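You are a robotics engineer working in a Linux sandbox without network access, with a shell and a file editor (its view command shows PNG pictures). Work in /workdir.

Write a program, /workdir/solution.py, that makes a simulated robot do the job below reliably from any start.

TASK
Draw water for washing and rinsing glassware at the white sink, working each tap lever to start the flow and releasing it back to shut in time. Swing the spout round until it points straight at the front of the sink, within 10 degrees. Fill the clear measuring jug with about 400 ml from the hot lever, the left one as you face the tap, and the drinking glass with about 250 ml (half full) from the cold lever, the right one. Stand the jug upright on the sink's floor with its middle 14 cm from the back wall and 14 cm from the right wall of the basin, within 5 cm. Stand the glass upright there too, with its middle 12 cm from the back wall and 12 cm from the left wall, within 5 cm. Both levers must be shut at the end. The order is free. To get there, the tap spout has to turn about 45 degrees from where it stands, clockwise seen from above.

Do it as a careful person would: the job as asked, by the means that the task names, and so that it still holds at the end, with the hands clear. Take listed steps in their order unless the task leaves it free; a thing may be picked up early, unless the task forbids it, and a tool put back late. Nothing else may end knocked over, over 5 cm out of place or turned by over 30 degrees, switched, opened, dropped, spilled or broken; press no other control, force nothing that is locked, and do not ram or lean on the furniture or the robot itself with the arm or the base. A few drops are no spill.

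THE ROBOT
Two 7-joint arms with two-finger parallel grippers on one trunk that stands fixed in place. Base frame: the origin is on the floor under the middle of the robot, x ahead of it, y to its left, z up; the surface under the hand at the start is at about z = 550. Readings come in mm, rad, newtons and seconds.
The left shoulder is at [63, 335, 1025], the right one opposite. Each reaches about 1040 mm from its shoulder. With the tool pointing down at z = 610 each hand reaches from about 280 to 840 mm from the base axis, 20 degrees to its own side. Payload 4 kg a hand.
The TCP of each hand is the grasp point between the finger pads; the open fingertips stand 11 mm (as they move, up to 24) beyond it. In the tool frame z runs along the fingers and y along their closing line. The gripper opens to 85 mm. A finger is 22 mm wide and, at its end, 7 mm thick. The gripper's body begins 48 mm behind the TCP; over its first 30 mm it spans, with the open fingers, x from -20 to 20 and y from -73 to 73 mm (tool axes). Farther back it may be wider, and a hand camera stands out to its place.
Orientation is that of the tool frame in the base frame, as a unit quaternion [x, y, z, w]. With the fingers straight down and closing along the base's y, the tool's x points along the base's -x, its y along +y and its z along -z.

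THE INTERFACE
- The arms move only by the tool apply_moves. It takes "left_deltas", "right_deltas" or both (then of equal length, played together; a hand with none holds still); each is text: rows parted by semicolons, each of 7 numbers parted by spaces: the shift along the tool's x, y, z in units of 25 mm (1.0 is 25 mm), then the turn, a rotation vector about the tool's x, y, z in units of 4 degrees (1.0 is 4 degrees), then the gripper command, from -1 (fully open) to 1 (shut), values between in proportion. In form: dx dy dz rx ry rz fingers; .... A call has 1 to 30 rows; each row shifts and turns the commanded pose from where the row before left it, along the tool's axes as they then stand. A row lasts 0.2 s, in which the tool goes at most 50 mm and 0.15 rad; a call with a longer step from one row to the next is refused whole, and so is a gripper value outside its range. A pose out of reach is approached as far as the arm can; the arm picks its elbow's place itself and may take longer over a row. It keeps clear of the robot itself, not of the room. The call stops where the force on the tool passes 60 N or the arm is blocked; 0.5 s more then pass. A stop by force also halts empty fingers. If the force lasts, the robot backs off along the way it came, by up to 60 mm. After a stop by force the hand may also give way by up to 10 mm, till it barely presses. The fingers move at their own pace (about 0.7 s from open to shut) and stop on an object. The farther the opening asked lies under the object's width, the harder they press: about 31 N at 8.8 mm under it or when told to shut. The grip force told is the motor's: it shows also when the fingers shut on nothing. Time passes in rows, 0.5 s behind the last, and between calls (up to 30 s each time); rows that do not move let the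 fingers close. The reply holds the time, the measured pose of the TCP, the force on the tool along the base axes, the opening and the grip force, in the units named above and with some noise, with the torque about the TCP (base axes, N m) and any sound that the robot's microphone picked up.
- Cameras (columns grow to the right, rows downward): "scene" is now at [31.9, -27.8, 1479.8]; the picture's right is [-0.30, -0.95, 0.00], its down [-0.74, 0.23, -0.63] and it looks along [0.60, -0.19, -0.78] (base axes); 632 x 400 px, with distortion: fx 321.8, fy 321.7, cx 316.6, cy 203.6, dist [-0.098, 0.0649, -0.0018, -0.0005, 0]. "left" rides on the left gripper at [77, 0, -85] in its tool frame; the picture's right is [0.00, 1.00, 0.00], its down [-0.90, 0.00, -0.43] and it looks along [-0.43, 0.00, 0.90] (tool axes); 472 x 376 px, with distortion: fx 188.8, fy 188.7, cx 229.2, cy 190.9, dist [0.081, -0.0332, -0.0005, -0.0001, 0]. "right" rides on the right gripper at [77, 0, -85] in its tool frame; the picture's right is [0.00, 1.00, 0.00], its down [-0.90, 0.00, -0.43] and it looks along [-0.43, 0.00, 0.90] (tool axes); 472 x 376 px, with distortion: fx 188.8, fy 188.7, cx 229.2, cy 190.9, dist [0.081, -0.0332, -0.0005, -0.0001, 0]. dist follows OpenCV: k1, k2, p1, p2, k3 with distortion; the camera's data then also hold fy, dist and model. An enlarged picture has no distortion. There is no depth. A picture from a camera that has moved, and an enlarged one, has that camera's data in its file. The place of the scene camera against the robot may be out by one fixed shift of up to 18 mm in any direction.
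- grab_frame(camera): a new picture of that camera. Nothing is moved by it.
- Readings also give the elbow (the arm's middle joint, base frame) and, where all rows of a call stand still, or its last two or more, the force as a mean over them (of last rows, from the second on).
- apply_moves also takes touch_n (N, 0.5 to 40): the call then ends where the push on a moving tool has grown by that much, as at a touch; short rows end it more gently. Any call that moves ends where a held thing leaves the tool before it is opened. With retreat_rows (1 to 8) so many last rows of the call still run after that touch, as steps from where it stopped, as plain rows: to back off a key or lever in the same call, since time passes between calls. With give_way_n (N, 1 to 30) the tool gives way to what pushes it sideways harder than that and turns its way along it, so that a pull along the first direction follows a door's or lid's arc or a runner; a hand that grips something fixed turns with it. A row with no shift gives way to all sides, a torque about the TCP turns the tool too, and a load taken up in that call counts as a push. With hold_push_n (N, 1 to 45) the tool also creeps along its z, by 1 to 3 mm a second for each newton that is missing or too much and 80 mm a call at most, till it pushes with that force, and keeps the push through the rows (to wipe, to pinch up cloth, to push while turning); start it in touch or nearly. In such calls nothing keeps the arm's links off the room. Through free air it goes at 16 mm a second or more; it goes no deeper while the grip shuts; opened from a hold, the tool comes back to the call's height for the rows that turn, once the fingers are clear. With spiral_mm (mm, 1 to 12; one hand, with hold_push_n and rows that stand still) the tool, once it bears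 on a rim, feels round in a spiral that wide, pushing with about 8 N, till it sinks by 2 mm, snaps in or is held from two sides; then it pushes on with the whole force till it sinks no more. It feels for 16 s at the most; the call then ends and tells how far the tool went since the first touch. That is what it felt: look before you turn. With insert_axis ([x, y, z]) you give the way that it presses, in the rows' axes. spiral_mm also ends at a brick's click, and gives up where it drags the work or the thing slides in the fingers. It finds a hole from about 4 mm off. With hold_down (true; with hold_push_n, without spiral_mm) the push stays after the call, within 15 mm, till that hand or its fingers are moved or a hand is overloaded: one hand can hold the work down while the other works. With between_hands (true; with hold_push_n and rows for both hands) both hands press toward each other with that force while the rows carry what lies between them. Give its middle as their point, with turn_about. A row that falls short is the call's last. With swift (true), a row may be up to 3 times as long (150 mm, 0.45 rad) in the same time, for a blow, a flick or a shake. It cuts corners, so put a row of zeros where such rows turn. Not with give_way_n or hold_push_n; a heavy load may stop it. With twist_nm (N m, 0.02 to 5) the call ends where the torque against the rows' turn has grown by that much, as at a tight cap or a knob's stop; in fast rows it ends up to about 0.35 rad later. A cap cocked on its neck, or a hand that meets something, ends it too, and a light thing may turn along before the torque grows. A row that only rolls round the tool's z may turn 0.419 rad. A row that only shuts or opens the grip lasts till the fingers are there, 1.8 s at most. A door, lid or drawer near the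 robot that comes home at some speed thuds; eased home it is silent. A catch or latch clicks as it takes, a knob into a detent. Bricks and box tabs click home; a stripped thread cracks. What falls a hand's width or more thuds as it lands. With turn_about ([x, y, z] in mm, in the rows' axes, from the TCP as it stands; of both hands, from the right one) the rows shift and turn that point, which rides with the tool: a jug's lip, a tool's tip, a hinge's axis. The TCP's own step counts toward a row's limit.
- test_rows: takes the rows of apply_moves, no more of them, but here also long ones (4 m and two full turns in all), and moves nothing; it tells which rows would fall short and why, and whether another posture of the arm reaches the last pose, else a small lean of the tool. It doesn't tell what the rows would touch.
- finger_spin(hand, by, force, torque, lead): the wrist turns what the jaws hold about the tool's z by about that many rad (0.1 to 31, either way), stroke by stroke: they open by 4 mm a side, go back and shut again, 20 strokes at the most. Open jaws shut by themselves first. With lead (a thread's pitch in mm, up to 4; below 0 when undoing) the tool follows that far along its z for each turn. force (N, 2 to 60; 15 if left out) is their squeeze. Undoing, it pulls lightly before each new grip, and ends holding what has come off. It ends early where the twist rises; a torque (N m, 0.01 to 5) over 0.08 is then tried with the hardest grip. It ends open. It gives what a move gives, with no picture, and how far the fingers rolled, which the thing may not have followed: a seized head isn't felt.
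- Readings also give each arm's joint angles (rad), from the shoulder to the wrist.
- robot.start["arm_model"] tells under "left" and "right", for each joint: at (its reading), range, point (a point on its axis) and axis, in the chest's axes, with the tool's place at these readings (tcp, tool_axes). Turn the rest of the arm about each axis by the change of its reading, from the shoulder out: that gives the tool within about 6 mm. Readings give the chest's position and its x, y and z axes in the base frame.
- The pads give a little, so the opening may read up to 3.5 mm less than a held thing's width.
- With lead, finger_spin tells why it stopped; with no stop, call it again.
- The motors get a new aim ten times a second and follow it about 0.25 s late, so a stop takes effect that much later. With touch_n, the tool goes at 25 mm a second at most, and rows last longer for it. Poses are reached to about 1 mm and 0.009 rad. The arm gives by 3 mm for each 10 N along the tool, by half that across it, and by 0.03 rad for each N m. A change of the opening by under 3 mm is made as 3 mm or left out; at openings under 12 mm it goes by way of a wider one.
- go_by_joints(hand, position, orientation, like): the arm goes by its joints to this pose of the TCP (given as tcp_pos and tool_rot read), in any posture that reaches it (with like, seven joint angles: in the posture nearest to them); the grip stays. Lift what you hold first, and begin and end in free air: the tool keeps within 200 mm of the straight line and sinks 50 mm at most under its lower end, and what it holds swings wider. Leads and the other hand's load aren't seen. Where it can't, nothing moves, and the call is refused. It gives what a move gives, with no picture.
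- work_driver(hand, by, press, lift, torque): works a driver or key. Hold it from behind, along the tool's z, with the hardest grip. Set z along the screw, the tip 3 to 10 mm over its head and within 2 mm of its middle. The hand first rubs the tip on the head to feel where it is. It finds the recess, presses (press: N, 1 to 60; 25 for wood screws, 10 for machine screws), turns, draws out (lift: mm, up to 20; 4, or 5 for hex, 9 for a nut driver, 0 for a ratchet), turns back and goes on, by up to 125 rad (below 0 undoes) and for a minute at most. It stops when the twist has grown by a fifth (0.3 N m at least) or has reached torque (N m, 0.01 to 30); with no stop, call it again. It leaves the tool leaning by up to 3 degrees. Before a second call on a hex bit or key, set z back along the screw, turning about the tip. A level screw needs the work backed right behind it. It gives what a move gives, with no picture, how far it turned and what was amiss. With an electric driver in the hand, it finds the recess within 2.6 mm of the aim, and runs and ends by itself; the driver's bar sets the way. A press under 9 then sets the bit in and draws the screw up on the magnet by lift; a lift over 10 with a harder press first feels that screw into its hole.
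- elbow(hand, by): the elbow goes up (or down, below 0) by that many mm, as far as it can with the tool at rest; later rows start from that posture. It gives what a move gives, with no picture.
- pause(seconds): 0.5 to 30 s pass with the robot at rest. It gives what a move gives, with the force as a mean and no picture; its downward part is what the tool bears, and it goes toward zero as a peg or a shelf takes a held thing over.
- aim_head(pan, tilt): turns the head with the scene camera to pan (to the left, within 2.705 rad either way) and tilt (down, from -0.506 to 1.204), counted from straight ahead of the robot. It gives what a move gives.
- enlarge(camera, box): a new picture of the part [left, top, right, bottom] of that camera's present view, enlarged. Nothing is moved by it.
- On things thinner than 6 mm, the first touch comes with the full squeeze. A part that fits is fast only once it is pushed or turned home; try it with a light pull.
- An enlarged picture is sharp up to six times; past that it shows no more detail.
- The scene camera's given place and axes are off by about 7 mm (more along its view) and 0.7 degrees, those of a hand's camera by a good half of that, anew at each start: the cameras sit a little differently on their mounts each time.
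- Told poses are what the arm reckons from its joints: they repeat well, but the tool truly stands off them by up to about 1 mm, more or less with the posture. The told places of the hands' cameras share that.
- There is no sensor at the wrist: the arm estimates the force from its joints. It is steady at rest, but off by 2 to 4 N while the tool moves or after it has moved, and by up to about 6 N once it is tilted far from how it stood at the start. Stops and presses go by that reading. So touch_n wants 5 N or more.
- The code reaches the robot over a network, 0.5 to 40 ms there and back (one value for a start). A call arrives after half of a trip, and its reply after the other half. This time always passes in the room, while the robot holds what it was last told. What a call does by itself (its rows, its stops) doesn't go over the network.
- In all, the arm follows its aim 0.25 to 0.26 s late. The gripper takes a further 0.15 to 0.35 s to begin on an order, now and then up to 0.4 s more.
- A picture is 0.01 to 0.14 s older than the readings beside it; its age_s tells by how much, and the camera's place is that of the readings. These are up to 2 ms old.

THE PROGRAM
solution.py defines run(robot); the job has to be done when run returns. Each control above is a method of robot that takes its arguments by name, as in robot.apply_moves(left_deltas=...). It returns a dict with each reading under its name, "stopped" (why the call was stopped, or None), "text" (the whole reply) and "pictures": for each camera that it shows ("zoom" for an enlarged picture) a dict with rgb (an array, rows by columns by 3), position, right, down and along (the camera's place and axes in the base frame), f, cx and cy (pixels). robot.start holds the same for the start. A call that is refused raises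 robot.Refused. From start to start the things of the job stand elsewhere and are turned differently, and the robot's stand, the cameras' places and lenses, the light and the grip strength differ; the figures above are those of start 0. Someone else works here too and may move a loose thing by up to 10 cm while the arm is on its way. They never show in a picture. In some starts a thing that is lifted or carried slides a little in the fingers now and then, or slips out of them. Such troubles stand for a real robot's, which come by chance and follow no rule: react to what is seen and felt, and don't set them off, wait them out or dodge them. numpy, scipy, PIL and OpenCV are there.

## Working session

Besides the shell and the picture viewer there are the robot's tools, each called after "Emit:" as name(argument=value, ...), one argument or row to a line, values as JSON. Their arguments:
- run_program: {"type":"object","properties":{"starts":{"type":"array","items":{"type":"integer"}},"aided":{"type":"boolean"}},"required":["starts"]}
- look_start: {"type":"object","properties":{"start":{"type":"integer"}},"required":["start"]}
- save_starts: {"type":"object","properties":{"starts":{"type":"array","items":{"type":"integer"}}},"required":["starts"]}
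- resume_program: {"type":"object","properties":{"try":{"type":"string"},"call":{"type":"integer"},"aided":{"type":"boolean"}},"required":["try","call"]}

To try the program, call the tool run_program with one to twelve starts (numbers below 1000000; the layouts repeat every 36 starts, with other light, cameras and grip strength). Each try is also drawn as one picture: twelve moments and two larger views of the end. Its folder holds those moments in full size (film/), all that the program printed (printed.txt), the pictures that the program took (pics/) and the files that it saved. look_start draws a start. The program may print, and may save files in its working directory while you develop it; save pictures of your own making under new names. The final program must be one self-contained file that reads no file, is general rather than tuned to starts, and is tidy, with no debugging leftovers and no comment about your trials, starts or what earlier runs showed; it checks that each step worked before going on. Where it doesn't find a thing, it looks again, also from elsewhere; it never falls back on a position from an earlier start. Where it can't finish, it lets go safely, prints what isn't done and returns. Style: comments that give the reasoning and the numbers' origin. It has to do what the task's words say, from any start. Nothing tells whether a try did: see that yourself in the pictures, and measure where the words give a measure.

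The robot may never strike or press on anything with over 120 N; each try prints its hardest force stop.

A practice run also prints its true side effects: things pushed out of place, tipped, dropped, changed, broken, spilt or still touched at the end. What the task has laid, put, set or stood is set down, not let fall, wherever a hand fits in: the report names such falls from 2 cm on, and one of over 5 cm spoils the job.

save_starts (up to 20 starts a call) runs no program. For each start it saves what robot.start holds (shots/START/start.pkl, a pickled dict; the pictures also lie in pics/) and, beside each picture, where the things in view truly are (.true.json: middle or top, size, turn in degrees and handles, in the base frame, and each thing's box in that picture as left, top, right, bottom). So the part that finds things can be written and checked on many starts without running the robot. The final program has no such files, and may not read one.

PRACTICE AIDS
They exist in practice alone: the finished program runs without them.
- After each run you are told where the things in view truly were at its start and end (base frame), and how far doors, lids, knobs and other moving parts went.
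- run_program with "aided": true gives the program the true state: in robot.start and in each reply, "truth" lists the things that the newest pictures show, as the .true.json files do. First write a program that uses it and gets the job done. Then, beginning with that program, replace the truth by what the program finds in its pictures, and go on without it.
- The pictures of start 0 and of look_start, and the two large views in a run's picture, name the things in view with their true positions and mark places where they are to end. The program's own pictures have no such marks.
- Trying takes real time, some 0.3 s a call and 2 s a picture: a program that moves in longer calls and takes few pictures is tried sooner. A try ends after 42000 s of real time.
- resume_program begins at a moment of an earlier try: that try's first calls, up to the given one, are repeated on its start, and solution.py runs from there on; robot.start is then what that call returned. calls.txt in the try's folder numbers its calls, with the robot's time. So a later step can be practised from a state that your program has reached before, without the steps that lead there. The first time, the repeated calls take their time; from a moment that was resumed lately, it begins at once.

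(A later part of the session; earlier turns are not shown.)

```bash
cd /workdir && sed -n 1,520p solution.py
```

```text
"""Draw water into a measuring jug and a drinking glass at a sink.

The spout is swung to the front first. Then one hand holds a vessel under it,
just off the floor, and weighs what comes in while the other hand works the
lever; the vessel is stood at its place afterwards. Before each of these steps
the cameras take stock anew, so a step that went wrong is simply planned again.

Lengths are in mm and angles in degrees (joint angles in rad). Once the sink is
found, everything is in its frame: the origin lies under the basin's middle,
x points to the back wall, y to the left as one faces the tap, and z is the
height in the robot's base frame.
"""
from dataclasses import dataclass
from functools import cached_property

import cv2
import numpy as np
from scipy.spatial.transform import Rotation

HANDS = ("left", "right")
X, Y, Z = np.eye(3)

# The measured shape of the sink and its tap, in the sink's own frame.
FLOOR, RIM, BACK_WALL = 550., 862., 355.
BASIN = np.array([217., 252.])      # half the floor; the walls lean out above it
TAP = np.array([302., 0., 0.])      # the spout's upright axis
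SPOUT_REACH, BEND_Z, OUTLET_Z, PIPE = 190., 1113.5, 1065., 11.5
AXLE = TAP + 910 * Z                # the levers tip forward about y through here
LEVER_FOOT, LEVER_TOP = np.array([302., 64., 920.]), np.array([302., 75., 990.])
DRAIN = np.array([27.5, 0., 0.])
VESSEL_TOP = 698.
# The room's wall on the right, and the nearest corner of the shelves before it.
SIDE_WALL, SHELF = -970., (-615., -515.)


class Trouble(Exception):
    """A step did not work; the job goes on from a fresh look."""


class Refusal(Trouble):
    """The robot refused a call, so nothing has moved."""


class NotSeen(Trouble):
    """Something was not found from where the cameras are."""


@dataclass
class Vessel:
    """What is known of the jug or the glass. Its own x points to the handle."""
    name: str
    wanted: float           # ml
    side: int               # of its lever: +1 left (hot), -1 right (cold)
    goal: np.ndarray        # for the middle of its bounding box
    middle: float           # of that box, from the body's axis along its x
    posts: np.ndarray       # x, radius of upright cylinders that cover it
    pinch: float            # radius where a wall is pinched; 0: held round the body
    grip_z: float
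    lift: float             # it is carried this low, so that a slip does it no harm
    opening: float
    held_width: tuple
    pose: np.ndarray = None     # x, y of the body's axis, and yaw
    grasp: tuple = None         # the pose of the hand that took it up from there
    ml: float = 0.

    def off_goal(self):
        middle = self.pose[:2] + self.middle * heading(self.pose[2])[:2]
        return np.linalg.norm(middle - self.goal)

    def filled(self):
        return self.ml > .93 * self.wanted      # even the shortest top-up gives some 25 ml


def make_vessels():
    # The goals are the task's distances from the back and the side walls. The
    # jug is 120 mm across, too wide for the fingers, so its 6 mm wall is pinched;
    # the glass is 68 mm across. Both are held about 20 mm under their rims.
    jug = Vessel("jug", 400., +1, (BASIN - 140) * [1, -1], 15.,
                 np.array([[0, 61], [-60, 13], [72, 12], [90, 12]]),
                 pinch=57., grip_z=678., lift=26., opening=40., held_width=(2., 9.))
    glass = Vessel("glass", 250., -1, BASIN - 120, 0., np.array([[0, 36]]),
                   pinch=0., grip_z=676., lift=18., opening=85., held_width=(62., 73.))
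    return [glass, jug]


# ------------------------------------------------------------------ geometry

def other(hand):
    return HANDS[1 - HANDS.index(hand)]


def unit(v):
    return v / (np.linalg.norm(v, axis=-1, keepdims=True) + 1e-9)


def wrap(degrees):
    return (degrees + 180) % 360 - 180


def spin(axis, degrees):
    """Rotation matrices about one axis, for any array of angles."""
    k = np.cross(np.eye(3), axis)
    a = np.radians(degrees)[..., None, None]
    return np.eye(3) + np.sin(a) * k + (1 - np.cos(a)) * (k @ k)


def heading(degrees):
    return spin(Z, degrees)[..., 0]


def apply(R, v):
    return (R @ v[..., None])[..., 0]


def turn_between(R, S):
    """Rotation vectors (rad, in the outer frame) that take the axes R to S."""
    D = S @ R.swapaxes(-1, -2)
    sine = (D[..., [2, 0, 1], [1, 2, 0]] - D[..., [1, 2, 0], [2, 0, 1]]) / 2
    cosine = (np.trace(D, axis1=-2, axis2=-1) - 1) / 2
    return unit(sine) * np.arctan2(np.linalg.norm(sine, axis=-1), cosine)[..., None]


def tool_axes(azimuth, tilt):
    """Fingers down and closing level, leant by tilt toward the azimuth.

    The hand's camera is on the low side for a positive tilt.
    """
    return spin(Z, azimuth) @ spin(Y, -tilt) @ np.diag([-1., 1., -1.])


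def axes_across(z, rod):
    """Tool axes with the fingers along z, closing square to a rod."""
    y = unit(np.cross(z, rod))
    return np.stack([np.cross(y, z), y, z], -1)


def between(keys, steps):
    """Even steps through the keys, which run along the last axis but one."""
    n = keys.shape[-2]
    at = np.linspace(0, n - 1, (n - 1) * steps + 1)
    return np.maximum(0, 1 - np.abs(at[:, None] - np.arange(n))) @ keys


def outlet(angle):
    """The point under the spout's mouth; angle 0 is straight at the front."""
    return TAP - SPOUT_REACH * heading(angle)


def spout_line(angle):
    """The pipe's middle line: riser, half circle, mouth."""
    a, r = np.radians(np.linspace(0, 180, 17)), SPOUT_REACH / 2
    bend = np.c_[r * np.cos(a) - r, 0 * a, BEND_Z + r * np.sin(a)]
    line = np.vstack([[0, 0, 945], bend, [-SPOUT_REACH, 0, OUTLET_Z]])
    return line @ spin(Z, angle).T + TAP


class Frame:
    """A level frame with its origin at x, y of the base frame."""

    def __init__(self, x=0., y=0., yaw=0.):
        self.origin, self.yaw, self.axes = np.array([x, y, 0.]), yaw, spin(Z, yaw)

    def inward(self, points):
        return (np.asarray(points, float) - self.origin) @ self.axes

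    def outward(self, points):
        return points @ self.axes.T + self.origin


# ------------------------------------------------------- arms and obstacles

def hand_balls(opening):
    """Balls (x, y, z, radius; tool frame) round the fingers, the gripper's
    body, the camera and its box."""
    w = opening
    finger = [(w / 2 + 4, 13 - w / 7, 11), (w / 2 + 10, -15 - w / 9, 16),
              (w / 4 + 32, -42 - w / 12, 21), (45, -76, 23)]
    fingers = [(0, s * y, z, r) for s in (1, -1) for y, z, r in finger]
    body = [(0, 0, -75, 27)] + [(0, 0, z, 43) for z in (-105, -145, -190, -230, -270)]
    camera = [(82, 0, -97, 25), (56, 25, -157, 28), (56, -25, -157, 28)]
    return np.array(fingers + body + camera, float)


def carried(balls, p, R):
    """Centres of tool-frame balls at the tool poses p, R."""
    return balls[..., :3] @ R.swapaxes(-1, -2) + p[..., None, :]


class Arm:
    """Kinematics of one arm in a given frame, for many postures at once."""

    # Radii of balls from the wrist to the elbow, then on toward the shoulder.
    LINK_RADII = np.array([58, 50, 50, 50, 55, 78, 60, 58, 58.])

    def __init__(self, start, hand, frame):
        model = start["arm_model"][hand]
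        chest = np.array(start["chest axes"])
        self.at = np.array(model["at"])
        self.low, self.high = np.array(model["range"]).T
        self.points = frame.inward(model["point"] @ chest + start["chest position"])
        self.tcp = frame.inward(model["tcp"] @ chest + start["chest position"])
        self.axes = unit(model["axis"] @ chest @ frame.axes)
        self.tool = (model["tool_axes"] @ chest @ frame.axes).T

    def forward(self, q):
        """TCP, tool axes, joint points and joint axes for postures q."""
        R, shift = np.eye(3), np.zeros(q.shape[:-1] + (3,))
        points, axes = np.zeros((2,) + q.shape + (3,))
        for i in range(7):
            points[..., i, :] = R @ self.points[i] + shift
            axes[..., i, :] = R @ self.axes[i]
            R = R @ spin(self.axes[i], np.degrees(q[..., i] - self.at[i]))
            shift = points[..., i, :] - R @ self.points[i]
        return R @ self.tcp + shift, R @ self.tool, points, axes

    def inverse(self, q, p, R, steps):
        """Postures at the poses p, R by the least joint motion from q, which is
        how the arm follows rows, and whether they get there. 300 mm weigh as
        much as one rad."""
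        for _ in range(steps):
            tcp, tool, points, axes = self.forward(q)
            miss = np.concatenate([(p - tcp) / 300, turn_between(tool, R)], -1)
            Jt = np.concatenate([np.cross(axes, tcp[..., None, :] - points) / 300, axes], -1)
            damped = Jt.swapaxes(-1, -2) @ Jt + 1e-3 * np.eye(6)
            dq = (Jt @ np.linalg.solve(damped, miss[..., None]))[..., 0]
            dq /= np.maximum(1, 2 * np.abs(dq).max(-1, keepdims=True))
            q = np.clip(q + dq, self.low, self.high)
        return q, np.linalg.norm(miss, axis=-1) < .01

    def follow(self, q, p, R):
        """Postures along ways of poses (ways by steps), and which get through."""
        postures, through = [], True
        for k in range(p.shape[1]):
            q, there = self.inverse(q, p[:, k], R[:, k], 3)
            postures.append(q)
            through = through & there
        return np.stack(postures, 1), through

    def links(self, points):
        wrist, elbow, shoulder = (points[..., i, None, :] for i in (5, 3, 1))
        return np.concatenate([wrist + np.linspace(0, 1, 6)[:, None] * (elbow - wrist),
                               elbow + np.array([[.2], [.4], [.6]]) * (shoulder - elbow)], -2)

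    def balls(self, q):
        """Balls round the whole arm in one posture, with the fingers open."""
        p, R, points, _ = self.forward(q)
        hand = hand_balls(85)
        base = between(points[[0, 1, 3]], 5)[:7]
        return np.vstack([np.c_[carried(hand, p, R), hand[:, 3]],
                          np.c_[self.links(points), self.LINK_RADII],
                          np.c_[base, np.full(len(base), 62)]])

    def clearance(self, q, room, opening):
        """Room (mm) left round the hand and round the links at postures q."""
        p, R, points, _ = self.forward(q)
        hand, links = hand_balls(opening), self.links(points)
        centres = carried(hand, p, R)
        # The hand can fold back on to its own shoulder and upper arm.
        own = between(points[..., [0, 1, 3], :], 2)[..., None, :4, :]
        fold = np.linalg.norm(centres[..., None, :] - own, axis=-1).min(-1) - hand[:, 3] - 60
        return (np.minimum(room.clearance(centres, hand[:, 3]), fold.min(-1)),
                room.clearance(links, self.LINK_RADII))


def prism(beside, above):
    """Signed distance to a solid, from those to its outline and to its top."""
    return (np.hypot(np.maximum(beside, 0), np.maximum(above, 0))
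            + np.minimum(np.maximum(beside, above), 0))


def beside_box(points, middle, half, corner=25.):
    d = np.abs(points[..., :2] - middle) - half + corner
    return prism(d[..., 0], d[..., 1]) - corner


@dataclass
class Room:
    """What a hand has to keep clear of, besides the sink and the wall."""
    frame: Frame
    floor: float
    posts: np.ndarray       # upright cylinders: x, y, radius, top
    balls: np.ndarray       # x, y, z, radius

    def clearance(self, centres, radii):
        """The least gap of each set of balls (along the last axis but one)."""
        centres = centres.astype(np.float32)
        x, y, z = np.moveaxis(centres, -1, 0)
        wall = np.maximum(-beside_box(centres, 0, BASIN), beside_box(centres, (50, 0), (300, 282)))
        # The robot's chest is a plate under the shoulders, and the arms stay
        # out of the unseen space behind it.
        from_base = self.frame.outward(centres)
        chest = beside_box(from_base, 0, (140, 400))
        gap = np.minimum.reduce([prism(wall, z - RIM), z - self.floor, BACK_WALL - x,
                                 y - SIDE_WALL, prism(x - SHELF[0], y - SHELF[1]),
                                 prism(chest, z - 900), from_base[..., 0] + 170])
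        for px, py, radius, top in self.posts.astype(np.float32):
            gap = np.minimum(gap, prism(np.hypot(x - px, y - py) - radius, z - top))
        for bx, by, bz, radius in self.balls.astype(np.float32):
            gap = np.minimum(gap, np.sqrt((x - bx)**2 + (y - by)**2 + (z - bz)**2) - radius)
        return (gap - radii).min(-1)


# ------------------------------------------------------------------ planning

# Gaps (mm) that a way must leave, and those beyond which more is no better.
# The hand's place is known to a few mm; the elbow strays more from the plan.
HAND_GAP, HAND_PLENTY, LINK_GAP, LINK_PLENTY = 7., 25., 18., 50.


@dataclass
class Way:
    """A planned run of tool poses p, R, with the arm's postures q along it."""
    hand: str
    p: np.ndarray
    R: np.ndarray
    q: np.ndarray
    opening: float
    room: Room
    merit: float


def short_of(value, plenty, least):
    """0 with plenty, 1 at the least that will do, and infinite below that."""
    lack = np.maximum(0, (plenty - value) / (plenty - least))
    return np.where(lack > 1, np.inf, lack**2)


def hand_clearance(room, p, R, opening):
    balls = hand_balls(opening)
    return room.clearance(carried(balls, p, R), balls[:, 3]).min(-1)


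def best_ways(hand, arm, now, room, p, R, opening, cost, rng):
    """Rank ways of tool poses (ways by steps) for one arm, best first.

    Each is tried from the present posture and from random ones, since the
    posture in which the arm starts a way settles where its elbow goes.
    """
    cost = cost + 2 * short_of(hand_clearance(room, p, R, opening), HAND_PLENTY, HAND_GAP)
    usable = np.flatnonzero(np.isfinite(cost))
    if not len(usable):
        return []
    chance = np.exp(-cost[usable])
    picks = rng.choice(usable, 2500, p=chance / chance.sum())
    spread = rng.uniform(0, 1, (len(picks), 1)) * [.9, .7, 1.2, .6, 2., 1.5, 2.5]
    seeds = np.clip(now + spread * rng.normal(size=spread.shape), arm.low + .3, arm.high - .3)
    q, there = arm.inverse(seeds, p[picks, 0], R[picks, 0], 25)
    there &= arm.clearance(q, room, opening)[1] > LINK_GAP
    picks, q = picks[there], q[there]
    q, through = arm.follow(q, p[picks], R[picks])
    cost = (cost[picks] + np.where(through, 0, np.inf) + awkwardness(arm, q)
            + .12 * np.linalg.norm((q[:, 0] - now) * JOINT_WEIGHT, axis=1))
    best = [i for i in np.argsort(cost)[:250] if np.isfinite(cost[i])]
    if not best:
        return []
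    hand_gap, link_gap = arm.clearance(q[best], room, opening)
    cost[best] += (2 * short_of(link_gap.min(1), LINK_PLENTY, LINK_GAP)
                   + np.where(hand_gap.min(1) > HAND_GAP - 2, 0, np.inf))
    return [Way(hand, p[picks[i]], R[picks[i]], q[i], opening, room, -cost[i])
            for i in sorted(best, key=lambda i: cost[i]) if np.isfinite(cost[i])]


def awkwardness(arm, q):
    """The cost of runs of postures. Near a joint's limit, a straight wrist
    (joint 6) or a straight elbow (joint 4), and with the elbow low, the arm
    swings its elbow in ways that can't be foreseen."""
    elbow_z = arm.forward(q[:, ::3])[2][..., 3, 2]
    return (short_of(np.minimum(q - arm.low, arm.high - q).min((1, 2)), .6, .2)
            + 1.5 * short_of(np.abs(q[..., 5]).min(1), .9, .35)
            + short_of(q[..., 3].min(1), .9, .4)
            + short_of(elbow_z.min(1), 1200, 1050)
            + .15 * np.linalg.norm(np.diff(q, axis=1), axis=2).sum(1))


JOINT_WEIGHT = np.array([1.5, 1.5, 1.2, 1.2, .8, .8, .5])   # by how much each swings


def joint_route(arm, start, end, room, opening, rng, scatter):
    """Postures to hop through from start to end, or None.

    The straight way is bent at three points, by chance and keeping what is
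    better, till it leaves plenty of room or gets no better. With scatter (rad)
    it is bent from the outset, to get a route other than one that has failed.
    """
    def gaps(routes, steps):
        hand_gap, link_gap = arm.clearance(between(routes, steps), room, opening)
        return np.minimum(hand_gap, link_gap - 10)

    route = between(np.array([start, end]), 4)
    route[1:-1] = np.clip(rng.normal(route[1:-1], scatter), arm.low + .1, arm.high - .1)
    # Next to its ends a route can't have more room than the ends have.
    first, last = gaps(route[[0, -1]], 1)
    ramp = np.linspace(0, 120, 41)
    wanted = np.minimum(45, np.minimum(first + ramp, last + ramp[::-1]))
    bends = np.array([[0, 1, .6, .3, 0], [0, .5, 1, .5, 0], [0, .3, .6, 1, 0],
                      [0, 1, 0, 0, 0], [0, 0, 0, 1, 0]]).T
    for attempt in range(16):
        lack = (wanted - gaps(route, 10)).max()
        if lack < 5 + 1.5 * attempt:
            break
        size = rng.uniform(0, 1, (120, 1, 1))**2 * (rng.random((120, 5, 1)) < .4) * .7
        size[0] = 0
        routes = route + bends @ (size * rng.normal(size=(120, 5, 7)) / JOINT_WEIGHT)
        routes[:, 1:-1] = np.clip(routes[:, 1:-1], arm.low + .1, arm.high - .1)
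        lack = np.maximum(0, wanted - gaps(routes, 10))
        length = np.linalg.norm(np.diff(routes, axis=1) * JOINT_WEIGHT, axis=2)
        route = routes[np.argmin(lack.max(1) + 3 * lack.mean(1) + 4 * (length**2).sum(1)**.5)]
    if gaps(route, 40).min() < min(15, first - 2, last - 2):
        return None
    if attempt == 0 and not scatter:
        route = route[[0, -1]]
    return [q for a, b in zip(route, route[1:]) for q in
            between(np.array([a, b]), 1 + int(np.abs((b - a) * JOINT_WEIGHT).max() / .7))[1:]]


# -------------------------------------------------------------------- seeing
#
# Things are found by their outlines, since clear walls show little else. An
# outline is a table of short pieces: middle (3), run (3) and a radius by which
# the piece moves sideways, to the edge of a round body as the camera sees it.

def stroke(corners, piece=30, radius=0.):
    corners, rows = np.array(corners, float), []
    for a, b in zip(corners, corners[1:]):
        n = max(1, round(np.linalg.norm(b - a) / piece))
        rows += [[*a + (b - a) * (i + .5) / n, *(b - a) / n, radius] for i in range(n)]
    return np.array(rows)


def arc(radius, z, pieces, first=0, last=360):
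    return radius * heading(np.linspace(first, last, pieces + 1)) + z * Z


def flanks(foot, top):
    """The two sides of a vessel with these radii at its foot and its top."""
    return np.array([[0, 0, FLOOR + 145 * s, 0, 0, 14, sign * (foot + s * (top - foot))]
                     for s in np.arange(.05, 1, .1) for sign in (1, -1)])


def rim_edge(x, y, corner):
    """Along the left side, the front and the right side of the sink's rim."""
    left = np.array([(x - corner, y, RIM), *arc(corner, RIM, 3, 90, 180) + (corner - x, y - corner, 0)])
    return np.vstack([left, left[::-1] * [1, -1, 1]])


# The sink's edges run with their brighter side on the left, seen from above:
# the rim's top, the ledge, and both sides of the drain's black seal.
SINK = np.vstack([stroke(rim_edge(248, 279.5, 34)), stroke(rim_edge(239, 271, 24)[::-1]),
                  stroke([(255, -277, 859.5), (347, -277, 859.5), (347, 277, 859.5), (255, 277, 859.5)]),
                  stroke(arc(30, 554.5, 20)[::-1] + DRAIN), stroke(arc(20.5, 557.5, 12) + DRAIN)])
GLASS = np.vstack([stroke(arc(33, 696, 24)), stroke(arc(35, 555, 12)), flanks(35, 35)])
JUG_BODY = np.vstack([stroke(arc(59.5, 695, 32)), stroke(arc(50, 551, 16)), flanks(50, 59.5)])
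JUG = np.vstack([stroke([(-72, 0, 695), (-68, 9, 695), *arc(59.5, 695, 26, 132, -132),
                         (-68, -9, 695), (-72, 0, 695)], 12), JUG_BODY[32:]]
                + [stroke([(60, y, 686), (89, y, 686), (97, y, 676), (101, y, 600)], 10) for y in (10, -10)])
# Both sides of the spout, which is darker than the wall, about its upright axis.
SPOUT = np.vstack([stroke((spout_line(0) - TAP)[1:][::way], 15, PIPE) for way in (1, -1)])
# The edges of the open finger pads, in the tool frame.
PADS = np.vstack([stroke(np.array(edge) * [1, side, 1], 3) for side in (1, -1) for edge in (
    [(-10, 42.5, -28), (-10, 42.5, 7.3), (12, 42.5, 7.3), (12, 49.5, 7.3)],
    [(12, 43.5, 5), (12, 43.5, -30)], [(12, 49.5, 5), (12, 49.5, -28)])])
CAMERA = np.array([77., 0., -85.])      # a hand's camera, in the tool frame
DIRECTIONS = 12
# An outline that lies on its edges scores about 1. Among thousands of wrong
# places the best reaches CHANCE, and fits that differ by less than MARGIN tie.
CHANCE, MARGIN = .4, .15


def motions(poses):
    """Rotations and shifts for poses of x, y, yaw and, where given, a lift and
    tilts about x and y. The tilts are about the height of the sink's rim."""
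    poses = np.pad(poses, ((0, 0), (0, 6 - poses.shape[1])))
    T = spin(X, poses[:, 4]) @ spin(Y, poses[:, 5]) @ spin(Z, poses[:, 2])
    return T, poses[:, [0, 1, 3]] + RIM * (Z - T[..., 2])


def placed(outline, poses):
    """An outline's pieces (poses by pieces): middles, runs and radii."""
    T, shift = motions(poses)
    T = T.swapaxes(1, 2)
    return outline[:, :3] @ T + shift[:, None], outline[:, 3:6] @ T, outline[:, 6]


class View:
    """A picture and its camera, in a frame."""

    def __init__(self, picture, frame, shift=0., shrink=1):
        self.eye = frame.inward(picture["position"]) + shift
        self.axes = np.array([picture[k] for k in ("right", "down", "along")]) @ frame.axes
        self.focal = picture["f"] / shrink
        self.centre = (np.array([picture["cx"], picture["cy"]]) + .5) / shrink - .5
        self.k1, self.k2 = picture.get("dist", (0, 0))[:2]
        grey = cv2.resize(picture["rgb"].astype(np.float32).mean(2), None,
                          fx=1 / shrink, fy=1 / shrink, interpolation=cv2.INTER_AREA)
        self.grey = np.sqrt(grey + 4)       # evens out the grain
        self.size = np.array(grey.shape[::-1])

    def correct(self, seeming):
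        """Move the camera so that a sink that seemed to be at a pose is in its place."""
        (T,), (shift,) = motions(seeming[None])
        self.eye, self.axes = (self.eye - shift) @ T, self.axes @ T
        return self

    @cached_property
    def slope(self):
        """The way in which the picture gets brighter. It is scaled by the grain
        and the clutter nearby, so that a faint edge counts nearly as much as a
        strong one."""
        slope = np.dstack(np.gradient(cv2.GaussianBlur(self.grey, (0, 0), 1))[::-1])
        size = np.linalg.norm(slope, axis=2)
        return slope / (cv2.GaussianBlur(size, (0, 0), 3) + 2 * np.median(size) + 1e-6)[..., None]

    @cached_property
    def lines(self):
        """For each direction a sheet that tells how much a pixel looks like an
        edge or a thin line, scaled like the slope; chance gives 0."""
        y, x = np.mgrid[-9:10, -9:10].astype(np.float32)
        energy = []
        for a in np.arange(DIRECTIONS) * np.pi / DIRECTIONS:
            along, across = x * np.cos(a) + y * np.sin(a), y * np.cos(a) - x * np.sin(a)
```

```bash
cd /workdir && sed -n 520,960p solution.py
```

```text
            along, across = x * np.cos(a) + y * np.sin(a), y * np.cos(a) - x * np.sin(a)
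            bell = np.exp(-(along / 3.5)**2 / 2 - across**2 / 2)
            ridge = bell * (across**2 - (bell * across**2).sum() / bell.sum())
            parts = [cv2.filter2D(self.grey, -1, kernel) for kernel in (bell * across, ridge)]
            energy.append(np.hypot(*[part / (np.median(np.abs(part)) + 1e-6) for part in parts]))
        energy = np.array(energy) / np.median(energy)
        energy /= cv2.GaussianBlur(energy.mean(0), (0, 0), 3) + 1
        return (energy - energy.mean()).astype(np.float32).reshape(-1, self.size[0])

    def pixels(self, points):
        q = (points - self.eye) @ self.axes.T
        xy = q[..., :2] / np.maximum(q[..., 2:], 1)
        r2 = np.minimum((xy**2).sum(-1, keepdims=True), 2.6)    # the lens model's range
        return xy * (1 + r2 * (self.k1 + r2 * self.k2)) * self.focal + self.centre

    def crossing(self, points, z):
        """Where the lines of sight to the points cross a height."""
        sight = points - self.eye
        return self.eye[:2] + sight[..., :2] * (z - self.eye[2]) / sight[..., 2:]

    def project(self, middle, run, radius):
        """The pieces' places and directions in the picture."""
        if radius.any():
            middle = middle + radius[:, None] * unit(np.cross(run, middle - self.eye))
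        a, b = self.pixels(middle - run / 2), self.pixels(middle + run / 2)
        return (a + b) / 2, unit(b - a)

    def contrast(self, pieces):
        """How much brighter it is on the pieces' left than on their right."""
        at, way = self.project(*pieces)
        slope = sample(self.slope, at)
        return (slope[..., 0] * way[..., 1] - slope[..., 1] * way[..., 0]).mean(-1)

    def support(self, pieces, in_basin=False):
        """The mean evidence for lines along the pieces, and the share of them
        that is seen. A piece that points at the camera shows nothing."""
        middle, run, _ = pieces
        at, way = self.project(*pieces)
        sheet = np.rint(np.arctan2(way[..., 1], way[..., 0]) * DIRECTIONS / np.pi) % DIRECTIONS
        evidence = sample(self.lines, at + sheet[..., None] * [0, self.size[1]])
        seen = (((at > 2) & (at < self.size - 3)).all(-1)
                * np.linalg.norm(np.cross(unit(run), unit(middle - self.eye)), axis=-1))
        if in_basin:    # the drain's rings outdo anything clear in front of them
            seen *= np.linalg.norm(self.crossing(middle, FLOOR) - DRAIN[:2], axis=-1) > 50
            if self.eye[2] > RIM:
                seen *= (np.abs(self.crossing(middle, RIM)) < (235, 267)).all(-1)
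        return np.stack([(evidence * seen).mean(-1), seen.mean(-1)])


def sample(image, at):
    return cv2.remap(image, at.astype(np.float32), None, cv2.INTER_LINEAR)


def lattice(centre, span, step):
    axes = [np.arange(-round(s / d), round(s / d) + 1) * d for s, d in zip(span, step)]
    return centre + np.stack(np.meshgrid(*axes, indexing="ij"), -1).reshape(-1, len(axes))


def scores(score, tried):
    return np.concatenate([score(tried[i:i + 500]) for i in range(0, len(tried), 500)])


def best_fit(score, centre, span, step):
    """The best parameters on a lattice, refined three times, and their score."""
    span, step = np.array(span, float), np.array(step, float)
    for _ in range(4):
        tried = lattice(centre, span, step)
        values = scores(score, tried)
        centre, span, step = tried[values.argmax()], step * (span > 0), step / 2
    return centre, values.max()


def sink_score(view):
    # A seeming tilt is the camera's error, which is seldom over half a degree.
    return lambda poses: view.contrast(placed(SINK, poses)) - .02 * (poses[:, 4:]**2).sum(1)


def seeming_sink(coarse, fine):
    """The sink's pose as a camera has it, from a shrunk view and a full one.
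    The cameras' told places are out by up to 30 mm."""
    pose, _ = best_fit(sink_score(coarse), np.zeros(4), [36, 36, 3, 24], [6, 6, 1.5, 8])
    pose = np.r_[pose, 0, 0]
    for _ in range(2):
        step = [1.5, 1.5, .2, 2, .3, .3]
        pose, score = best_fit(sink_score(fine), pose, step, step)
    return pose, score


def mount_error(picture, frame, p, R):
    """How far a hand's camera sits off its told place (tool frame), from where
    it sees the open finger pads."""
    view = View(picture, frame)
    return best_fit(lambda tried: view.support(
        ((PADS[:, :3] - tried[:, None]) @ R.T + p, PADS[:, 3:6] @ R.T, PADS[:, 6]))[0],
        np.zeros(3), [12] * 3, [1] * 3)


def vessel_score(views, outline):
    """Mean evidence for a vessel's poses; what is little seen is marked down."""
    def score(poses):
        pieces = placed(outline, poses)
        evidence, seen = sum(view.support(pieces, True) for view in views)
        return evidence / (seen + .15 * len(views))
    return score


def find_vessel(views, vessel):
    """The best pose of a vessel on the floor, its score, and the score of the
    best rival place. The round body is searched for first, then the yaw."""
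    body, whole = (JUG_BODY, JUG) if vessel.pinch else (GLASS, GLASS)
    tried = lattice(np.zeros(3), [*BASIN - vessel.posts[0, 1] + 18, 0], [3, 3, 1])
    values, found = scores(vessel_score(views, body), tried), []
    for _ in range(4):
        peak = tried[values.argmax()]
        values[np.linalg.norm(tried - peak, axis=1) < 20] = -np.inf
        found.append(best_fit(vessel_score(views, whole), peak, [4, 4, 180 * (vessel.pinch > 0)], [2, 2, 4]))
    found.sort(key=lambda fit: -fit[1])
    return *found[0], found[1][1]


def search_round(views, vessel):
    """A vessel's best pose close to its known one, the score there, and the
    best score at the other places to which someone might have moved it."""
    score = vessel_score(views, JUG if vessel.pinch else GLASS)
    tried = lattice(vessel.pose, [111, 111, 0], [3, 3, 1])
    tried = tried[(np.linalg.norm(tried - vessel.pose, axis=1) > 12)
                  & (np.abs(tried[:, :2]) < BASIN - 25).all(1)]
    return *best_fit(score, vessel.pose, [6, 6, 0], [1.5, 1.5, 1]), scores(score, tried).max()


def find_spout(views):
    """The spout's best angle, its score, and the score of the best rival angle."""
    def score(angles):
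        pieces = placed(SPOUT, np.c_[np.tile(TAP[:2], (len(angles), 1)), angles])
        return sum(view.contrast(pieces) for view in views)
    (angle,), contrast = best_fit(score, [0], [90], [1])
    return angle, contrast, score(angle + np.r_[-90:-10, 11:91]).max()


def corners(middle, half):
    return lattice(np.array(middle, float), half, half)


def round_vessel(vessel, margin):
    return corners([*vessel.pose[:2], 625], [margin, margin, 75])


class Eyes:
    """The three cameras. Each long view is aligned on the sink itself, since
    the cameras sit a little off their told places."""

    def __init__(self, body):
        self.body, self.sightings, self.mount = body, [], {}
        for hand in HANDS:
            error, score = mount_error(body.readings["pictures"][hand], body.frame, *body.pose(hand))
            self.mount[hand] = error * (score > 1)

    def view(self, camera, picture, shrink=1):
        shift = self.body.pose(camera)[1] @ self.mount[camera] if camera in HANDS else 0.
        return View(picture, self.body.frame, shift, shrink)

    def picture(self, camera):
        return self.body.call("grab_frame", camera=camera)["pictures"][camera]

    def enlarged(self, camera, whole, points):
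        """The part of a camera's whole view that holds the points, or all of it."""
        at = np.clip(whole.pixels(points), 0, whole.size)
        box = [*at.min(0), *at.max(0)] if np.ptp(at, axis=0).min() > 20 else [0, 0, *whole.size]
        return self.body.call("enlarge", camera=camera, box=[int(v) for v in box])["pictures"]["zoom"]

    def align(self, cameras):
        """For those of the cameras that see the sink well: the sink's seeming
        pose, and aligned views of everything and of the sink."""
        aligned = {}
        for camera in cameras:
            whole = self.view(camera, self.picture(camera))
            picture = self.enlarged(camera, whole, corners([0, 0, 706], [260, 290, 156]))
            sink = self.view(camera, picture)
            seeming, score = seeming_sink(self.view(camera, picture, 2), sink)
            if score > 2 * CHANCE:
                aligned[camera] = seeming, whole.correct(seeming), sink.correct(seeming)
        return aligned

    def close_ups(self, aligned, points, shrink=1):
        return [self.view(camera, self.enlarged(camera, whole, points), shrink).correct(seeming)
                for camera, (seeming, whole, _) in aligned.items()]

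    def find_sink(self):
        """Set the frame from the head's view, turning the head if need be."""
        body = self.body
        for pan in (None, 0., .6, -.6):
            if pan is not None:
                body.call("aim_head", pan=pan, tilt=.85)
            view = View(self.picture("scene"), Frame(), shrink=3)
            pose, _ = best_fit(lambda poses: view.support(placed(SINK, poses))[0],
                               [550, 0, 0], [250, 330, 66], [12, 12, 3])
            body.set_frame(Frame(*pose))
            sight = body.frame.outward(np.array([100, 0, 800])) - view.eye
            body.call("aim_head", pan=float(np.arctan2(sight[1], sight[0])),
                      tilt=float(np.arctan2(-sight[2], np.hypot(*sight[:2]))))
            if self.align(["scene"]):
                return
        raise NotSeen("the sink is not to be seen")

    def place_sink(self):
        """Set the frame by the hands' cameras. Their places are known to a mm
        by the pads, and aligning a view tells its place by the sink."""
        body = self.body
        for hand, (seeming, whole, _) in self.align(HANDS).items():
            (T,), (shift,) = motions(seeming[None])
            self.sightings.append((body.frame.outward(T @ whole.eye + shift), whole.eye,
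                                   body.frame.yaw + seeming[2]))
        if self.sightings:
            by_base, by_sink, yaw = (np.mean(column, 0) for column in zip(*self.sightings))
            body.set_frame(Frame(*(by_base - spin(Z, yaw) @ by_sink)[:2], yaw))
        return bool(self.sightings)

    def align_all(self):
        aligned = self.align(["scene", *HANDS])
        if len(aligned) < 2:
            raise NotSeen("the sink is hidden")
        return aligned

    def spout_angle(self, aligned):
        views = [whole for _, whole, _ in aligned.values()]
        if "scene" in aligned:
            views[:1] = self.close_ups({"scene": aligned["scene"]}, corners([210, 0, 1070], [120, 200, 170]))
        angle, score, rival = find_spout(views)
        if score < max(1.25 * CHANCE, rival + MARGIN):
            raise NotSeen("the spout is not to be seen")
        return angle

    def survey(self, aligned, vessels):
        """Find where the vessels stand."""
        for vessel in vessels:
            vessel.pose = None
            pose, score, rival = find_vessel([sink for _, _, sink in aligned.values()], vessel)
            if score < max(1.5 * CHANCE, rival + MARGIN):
                raise NotSeen(f"the {vessel.name} is not to be seen standing in the basin")
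            vessel.pose = pose
            if vessel.pinch:    # the faint handle wants a closer look
                views = self.close_ups(aligned, round_vessel(vessel, 105), 2)
                vessel.pose, _ = best_fit(vessel_score(views, JUG), pose, [4, 4, 180], [2, 2, 3])

    def look_closely(self, hand, vessel):
        """Refine a vessel's place from just above it, or notice that it has gone."""
        place, here, elsewhere = search_round([self.view(hand, self.picture(hand), 2)], vessel)
        if here < max(.75 * CHANCE, elsewhere - MARGIN):
            raise Trouble(f"the {vessel.name} is no longer where it stood")
        vessel.pose = place

    def slide(self, hand, vessel):
        """How far a held vessel has sunk in the fingers, which neither their
        opening nor the force shows. It is told by its rim and its foot."""
        (taken_at, taken_axes), (p, R) = vessel.grasp, self.body.pose(hand)
        T = R @ taken_axes.T
        x, y, z = p + T @ ([*vessel.pose[:2], taken_at[2]] - taken_at)
        yaw, lift = vessel.pose[2] + np.degrees(np.arctan2(T[1, 0], T[0, 0])), z - taken_at[2]
        outline = JUG if vessel.pinch else GLASS
        score = vessel_score([self.view(hand, self.picture(hand))], outline[outline[:, 5] == 0])
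        tried = lattice([x, y, yaw, lift / 2], [4.5, 4.5, 0, lift / 2 + 6], [1.5, 1.5, 1, 1])
        slides = lift - tried[:, 3]
        # Other lines can pass for the faint rim, so a long slide has to fit clearly better.
        return slides[np.argmax(scores(score, tried) - .006 * np.abs(slides))]

    def check(self, hand, vessel):
        """Notice if a vessel that a working hand has to pass has been moved.
        It may be hidden by that arm, so only a good fit elsewhere counts."""
        views = self.close_ups(self.align(["scene", other(hand)]), round_vessel(vessel, 160), 2)
        _, here, elsewhere = search_round(views + [self.view(hand, self.picture(hand), 2)], vessel)
        if elsewhere > max(1.25 * CHANCE, here + MARGIN):
            raise Trouble(f"the {vessel.name} has been moved")


# ----------------------------------------------------------------- the robot

class Body:
    """The robot's controls and readings, in the sink's frame."""

    def __init__(self, robot):
        self.robot, self.readings = robot, dict(robot.start)
        self.opening = {hand: 85. for hand in HANDS}
        self.set_frame(Frame())

    def set_frame(self, frame):
        self.frame = frame
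        self.arms = {hand: Arm(self.robot.start, hand, frame) for hand in HANDS}

    def call(self, control, **arguments):
        try:
            reply = getattr(self.robot, control)(**arguments)
        except self.robot.Refused as reason:
            raise Refusal(f"{control} was refused: {reason}") from None
        self.readings.update(reply)
        return reply

    def pose(self, hand):
        R = Rotation.from_quat(self.readings[hand + "_tool_rot"]).as_matrix()
        return self.frame.inward(self.readings[hand + "_tcp_pos"]), self.frame.axes.T @ R

    def joints(self, hand):
        return np.array(self.readings[hand + "_joint angles"], float)

    def rows(self, hand, rows, **options):
        """Play rows of shift (mm) and turn (rad); tell why they were stopped."""
        fingers = 1 - 2 * self.opening[hand] / 85
        text = "; ".join(" ".join(f"{v:.4f}" for v in (*shift / 25, *np.degrees(turn) / 4, fingers))
                         for shift, turn in rows)
        return self.call("apply_moves", **{hand + "_deltas": text}, **options)["stopped"]

    def grip(self, hand, opening):
        """Set the fingers, and return the opening at which they stand."""
        if opening != self.opening[hand]:
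            self.opening[hand] = opening
            self.rows(hand, np.zeros((1, 2, 3)))
        return self.readings[hand + "_width"]

    def move(self, hand, p, R, pace=20., **options):
        """Go through tool poses at pace mm a row; tell why it was stopped."""
        poses = []
        at, axes = self.pose(hand)
        for point, target in zip(np.reshape(p, (-1, 3)), np.reshape(R, (-1, 3, 3))):
            turn = turn_between(axes, target)
            n = 1 + int(max(np.linalg.norm(point - at), 250 * np.linalg.norm(turn)) / pace)
            poses += [(at + s * (point - at), Rotation.from_rotvec(s * turn).as_matrix() @ axes)
                      for s in np.arange(1, n + 1) / n]
            at, axes = point, target
        for first in range(0, len(poses), 30):
            steps = [self.pose(hand)] + poses[first:first + 30]
            stopped = self.rows(hand, [((b - a) @ A, turn_between(A, B) @ A)
                                       for (a, A), (b, B) in zip(steps, steps[1:])], **options)
            if stopped:
                return stopped
        return None

    def reach(self, hand, p, R, **options):
        """A move that has to get through."""
        stopped = self.move(hand, p, R, **options)
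        miss = np.linalg.norm(self.pose(hand)[0] - np.reshape(p, (-1, 3))[-1])
        if stopped or miss > 6:
            raise Trouble(f"the {hand} hand ended {miss:.0f} mm short ({stopped})")

    def hop(self, hand, q, p, R):
        """Go by the joints to a pose, in a posture near q; tell whether the arm went."""
        quaternion = Rotation.from_matrix(self.frame.axes @ R).as_quat()
        try:
            reply = self.call("go_by_joints", hand=hand, position=self.frame.outward(p).tolist(),
                              orientation=quaternion.tolist(), like=q.tolist())
        except Refusal:
            return False
        if reply["stopped"]:
            raise Trouble(f"the {hand} arm was stopped ({reply['stopped']})")
        return True

    def hop_through(self, hand, postures):
        """Tell whether the arm got through the postures; it stops at one that it misses."""
        return all(self.hop(hand, q, *self.arms[hand].forward(q)[:2])
                   and np.abs(self.joints(hand) - q).max() < .15 for q in postures)

    def load(self, hand, seconds=.5):
        """The time and the downward force on a hand, as ml of water."""
        reply = self.call("pause", seconds=float(seconds))
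        return reply["t"] - seconds / 2, -reply[hand + "_mean force"][2] / .00981


# ------------------------------------------------------------------- the job

HOVER = 65.     # over a grasp: puts all of the hand above the vessels' rims
LEVER_OPEN, LEVER_MOST = 22., 36.   # 22 degrees give some 15 ml/s, slow enough to weigh
SHUTTING_TIME = .85                 # s of full flow that run while the lever goes back
SPOUT_CLOSE_ENOUGH, PLACE_CLOSE_ENOUGH = 4., 25.    # under half of what the task allows
MOST_STEPS = 16                     # three or four do the job if nothing goes wrong
# Pushes (N) that end a move. The force reading is out by up to 4 N in motion, so
# twice that is a touch; a load that is taken up or a turning wrist adds as much again.
TOUCH, BUMP = 8, 15


def vessel_posts(vessel):
    centres = vessel.pose[:2] + vessel.posts[:, :1] * heading(vessel.pose[2])[:2]
    return [(*centre, radius, VESSEL_TOP) for centre, radius in zip(centres, vessel.posts[:, 1])]


def lever_rod(side):
    return between(np.array([LEVER_FOOT, LEVER_TOP]) * [1, side, 1], 5)


def tipped(p, R, angle):
    """A hand's pose on a lever that is opened by angle."""
    T = spin(Y, -angle)
    return AXLE + apply(T, p - AXLE), T @ R


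def rise(loads, apart):
    """The median rate of rise between timed loads so many readings apart."""
    seconds, gain = np.subtract(loads[apart:], loads[:-apart]).T
    return np.median(gain / seconds)


@dataclass
class Carry:
    """A vessel's way: three steps down to it, one up, twelve to each of its
    stops, and three down and away."""
    vessel: Vessel
    way: Way
    station: int        # the step of the way that is under the spout, or 0


class Job:
    def __init__(self, robot):
        self.body = Body(robot)
        self.eyes = Eyes(self.body)
        self.vessels = make_vessels()
        self.rng = np.random.default_rng(0)
        self.spout = None
        self.lookout = {}
        self.left_open = []     # levers that could not be brought back to their stop

    # -- planning

    def room(self, hand, floor=VESSEL_TOP, posts=(), other_q=None, leave_out=None):
        """The obstacles for one hand. With the floor at the vessels' rims it
        doesn't matter where these stand."""
        body = self.body
        angles = np.arange(-60, 61, 15.) if self.spout is None else [self.spout]
        parts = {"spout": (np.vstack([between(spout_line(a)[1:], 1) for a in angles]), PIPE + 3),
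                 "axle": (AXLE + np.linspace(-66, 66, 7)[:, None] * Y, 18),
                 +1: (lever_rod(+1), 10), -1: (lever_rod(-1), 10),
                 "head": (body.frame.inward([[-20, 0, 1490]]), 125)}
        balls = [np.c_[centres, np.full(len(centres), radius)]
                 for name, (centres, radius) in parts.items() if name != leave_out]
        if other_q is None:
            other_q = body.joints(other(hand))
        balls.append(body.arms[other(hand)].balls(other_q))
        fixed = [(*TAP[:2], 26, 945), (*TAP[:2], PIPE + 1, BEND_Z),
                 (300, 215, 60, 890),   # the plug lies on the ledge
                 (*body.frame.inward([-40, 0, 0])[:2], 70, 1450)]   # the robot's neck
        return Room(body.frame, floor, np.array(fixed + list(posts)), np.vstack(balls))

    def stream(self):
        return (*outlet(self.spout)[:2], 5, OUTLET_Z)
```

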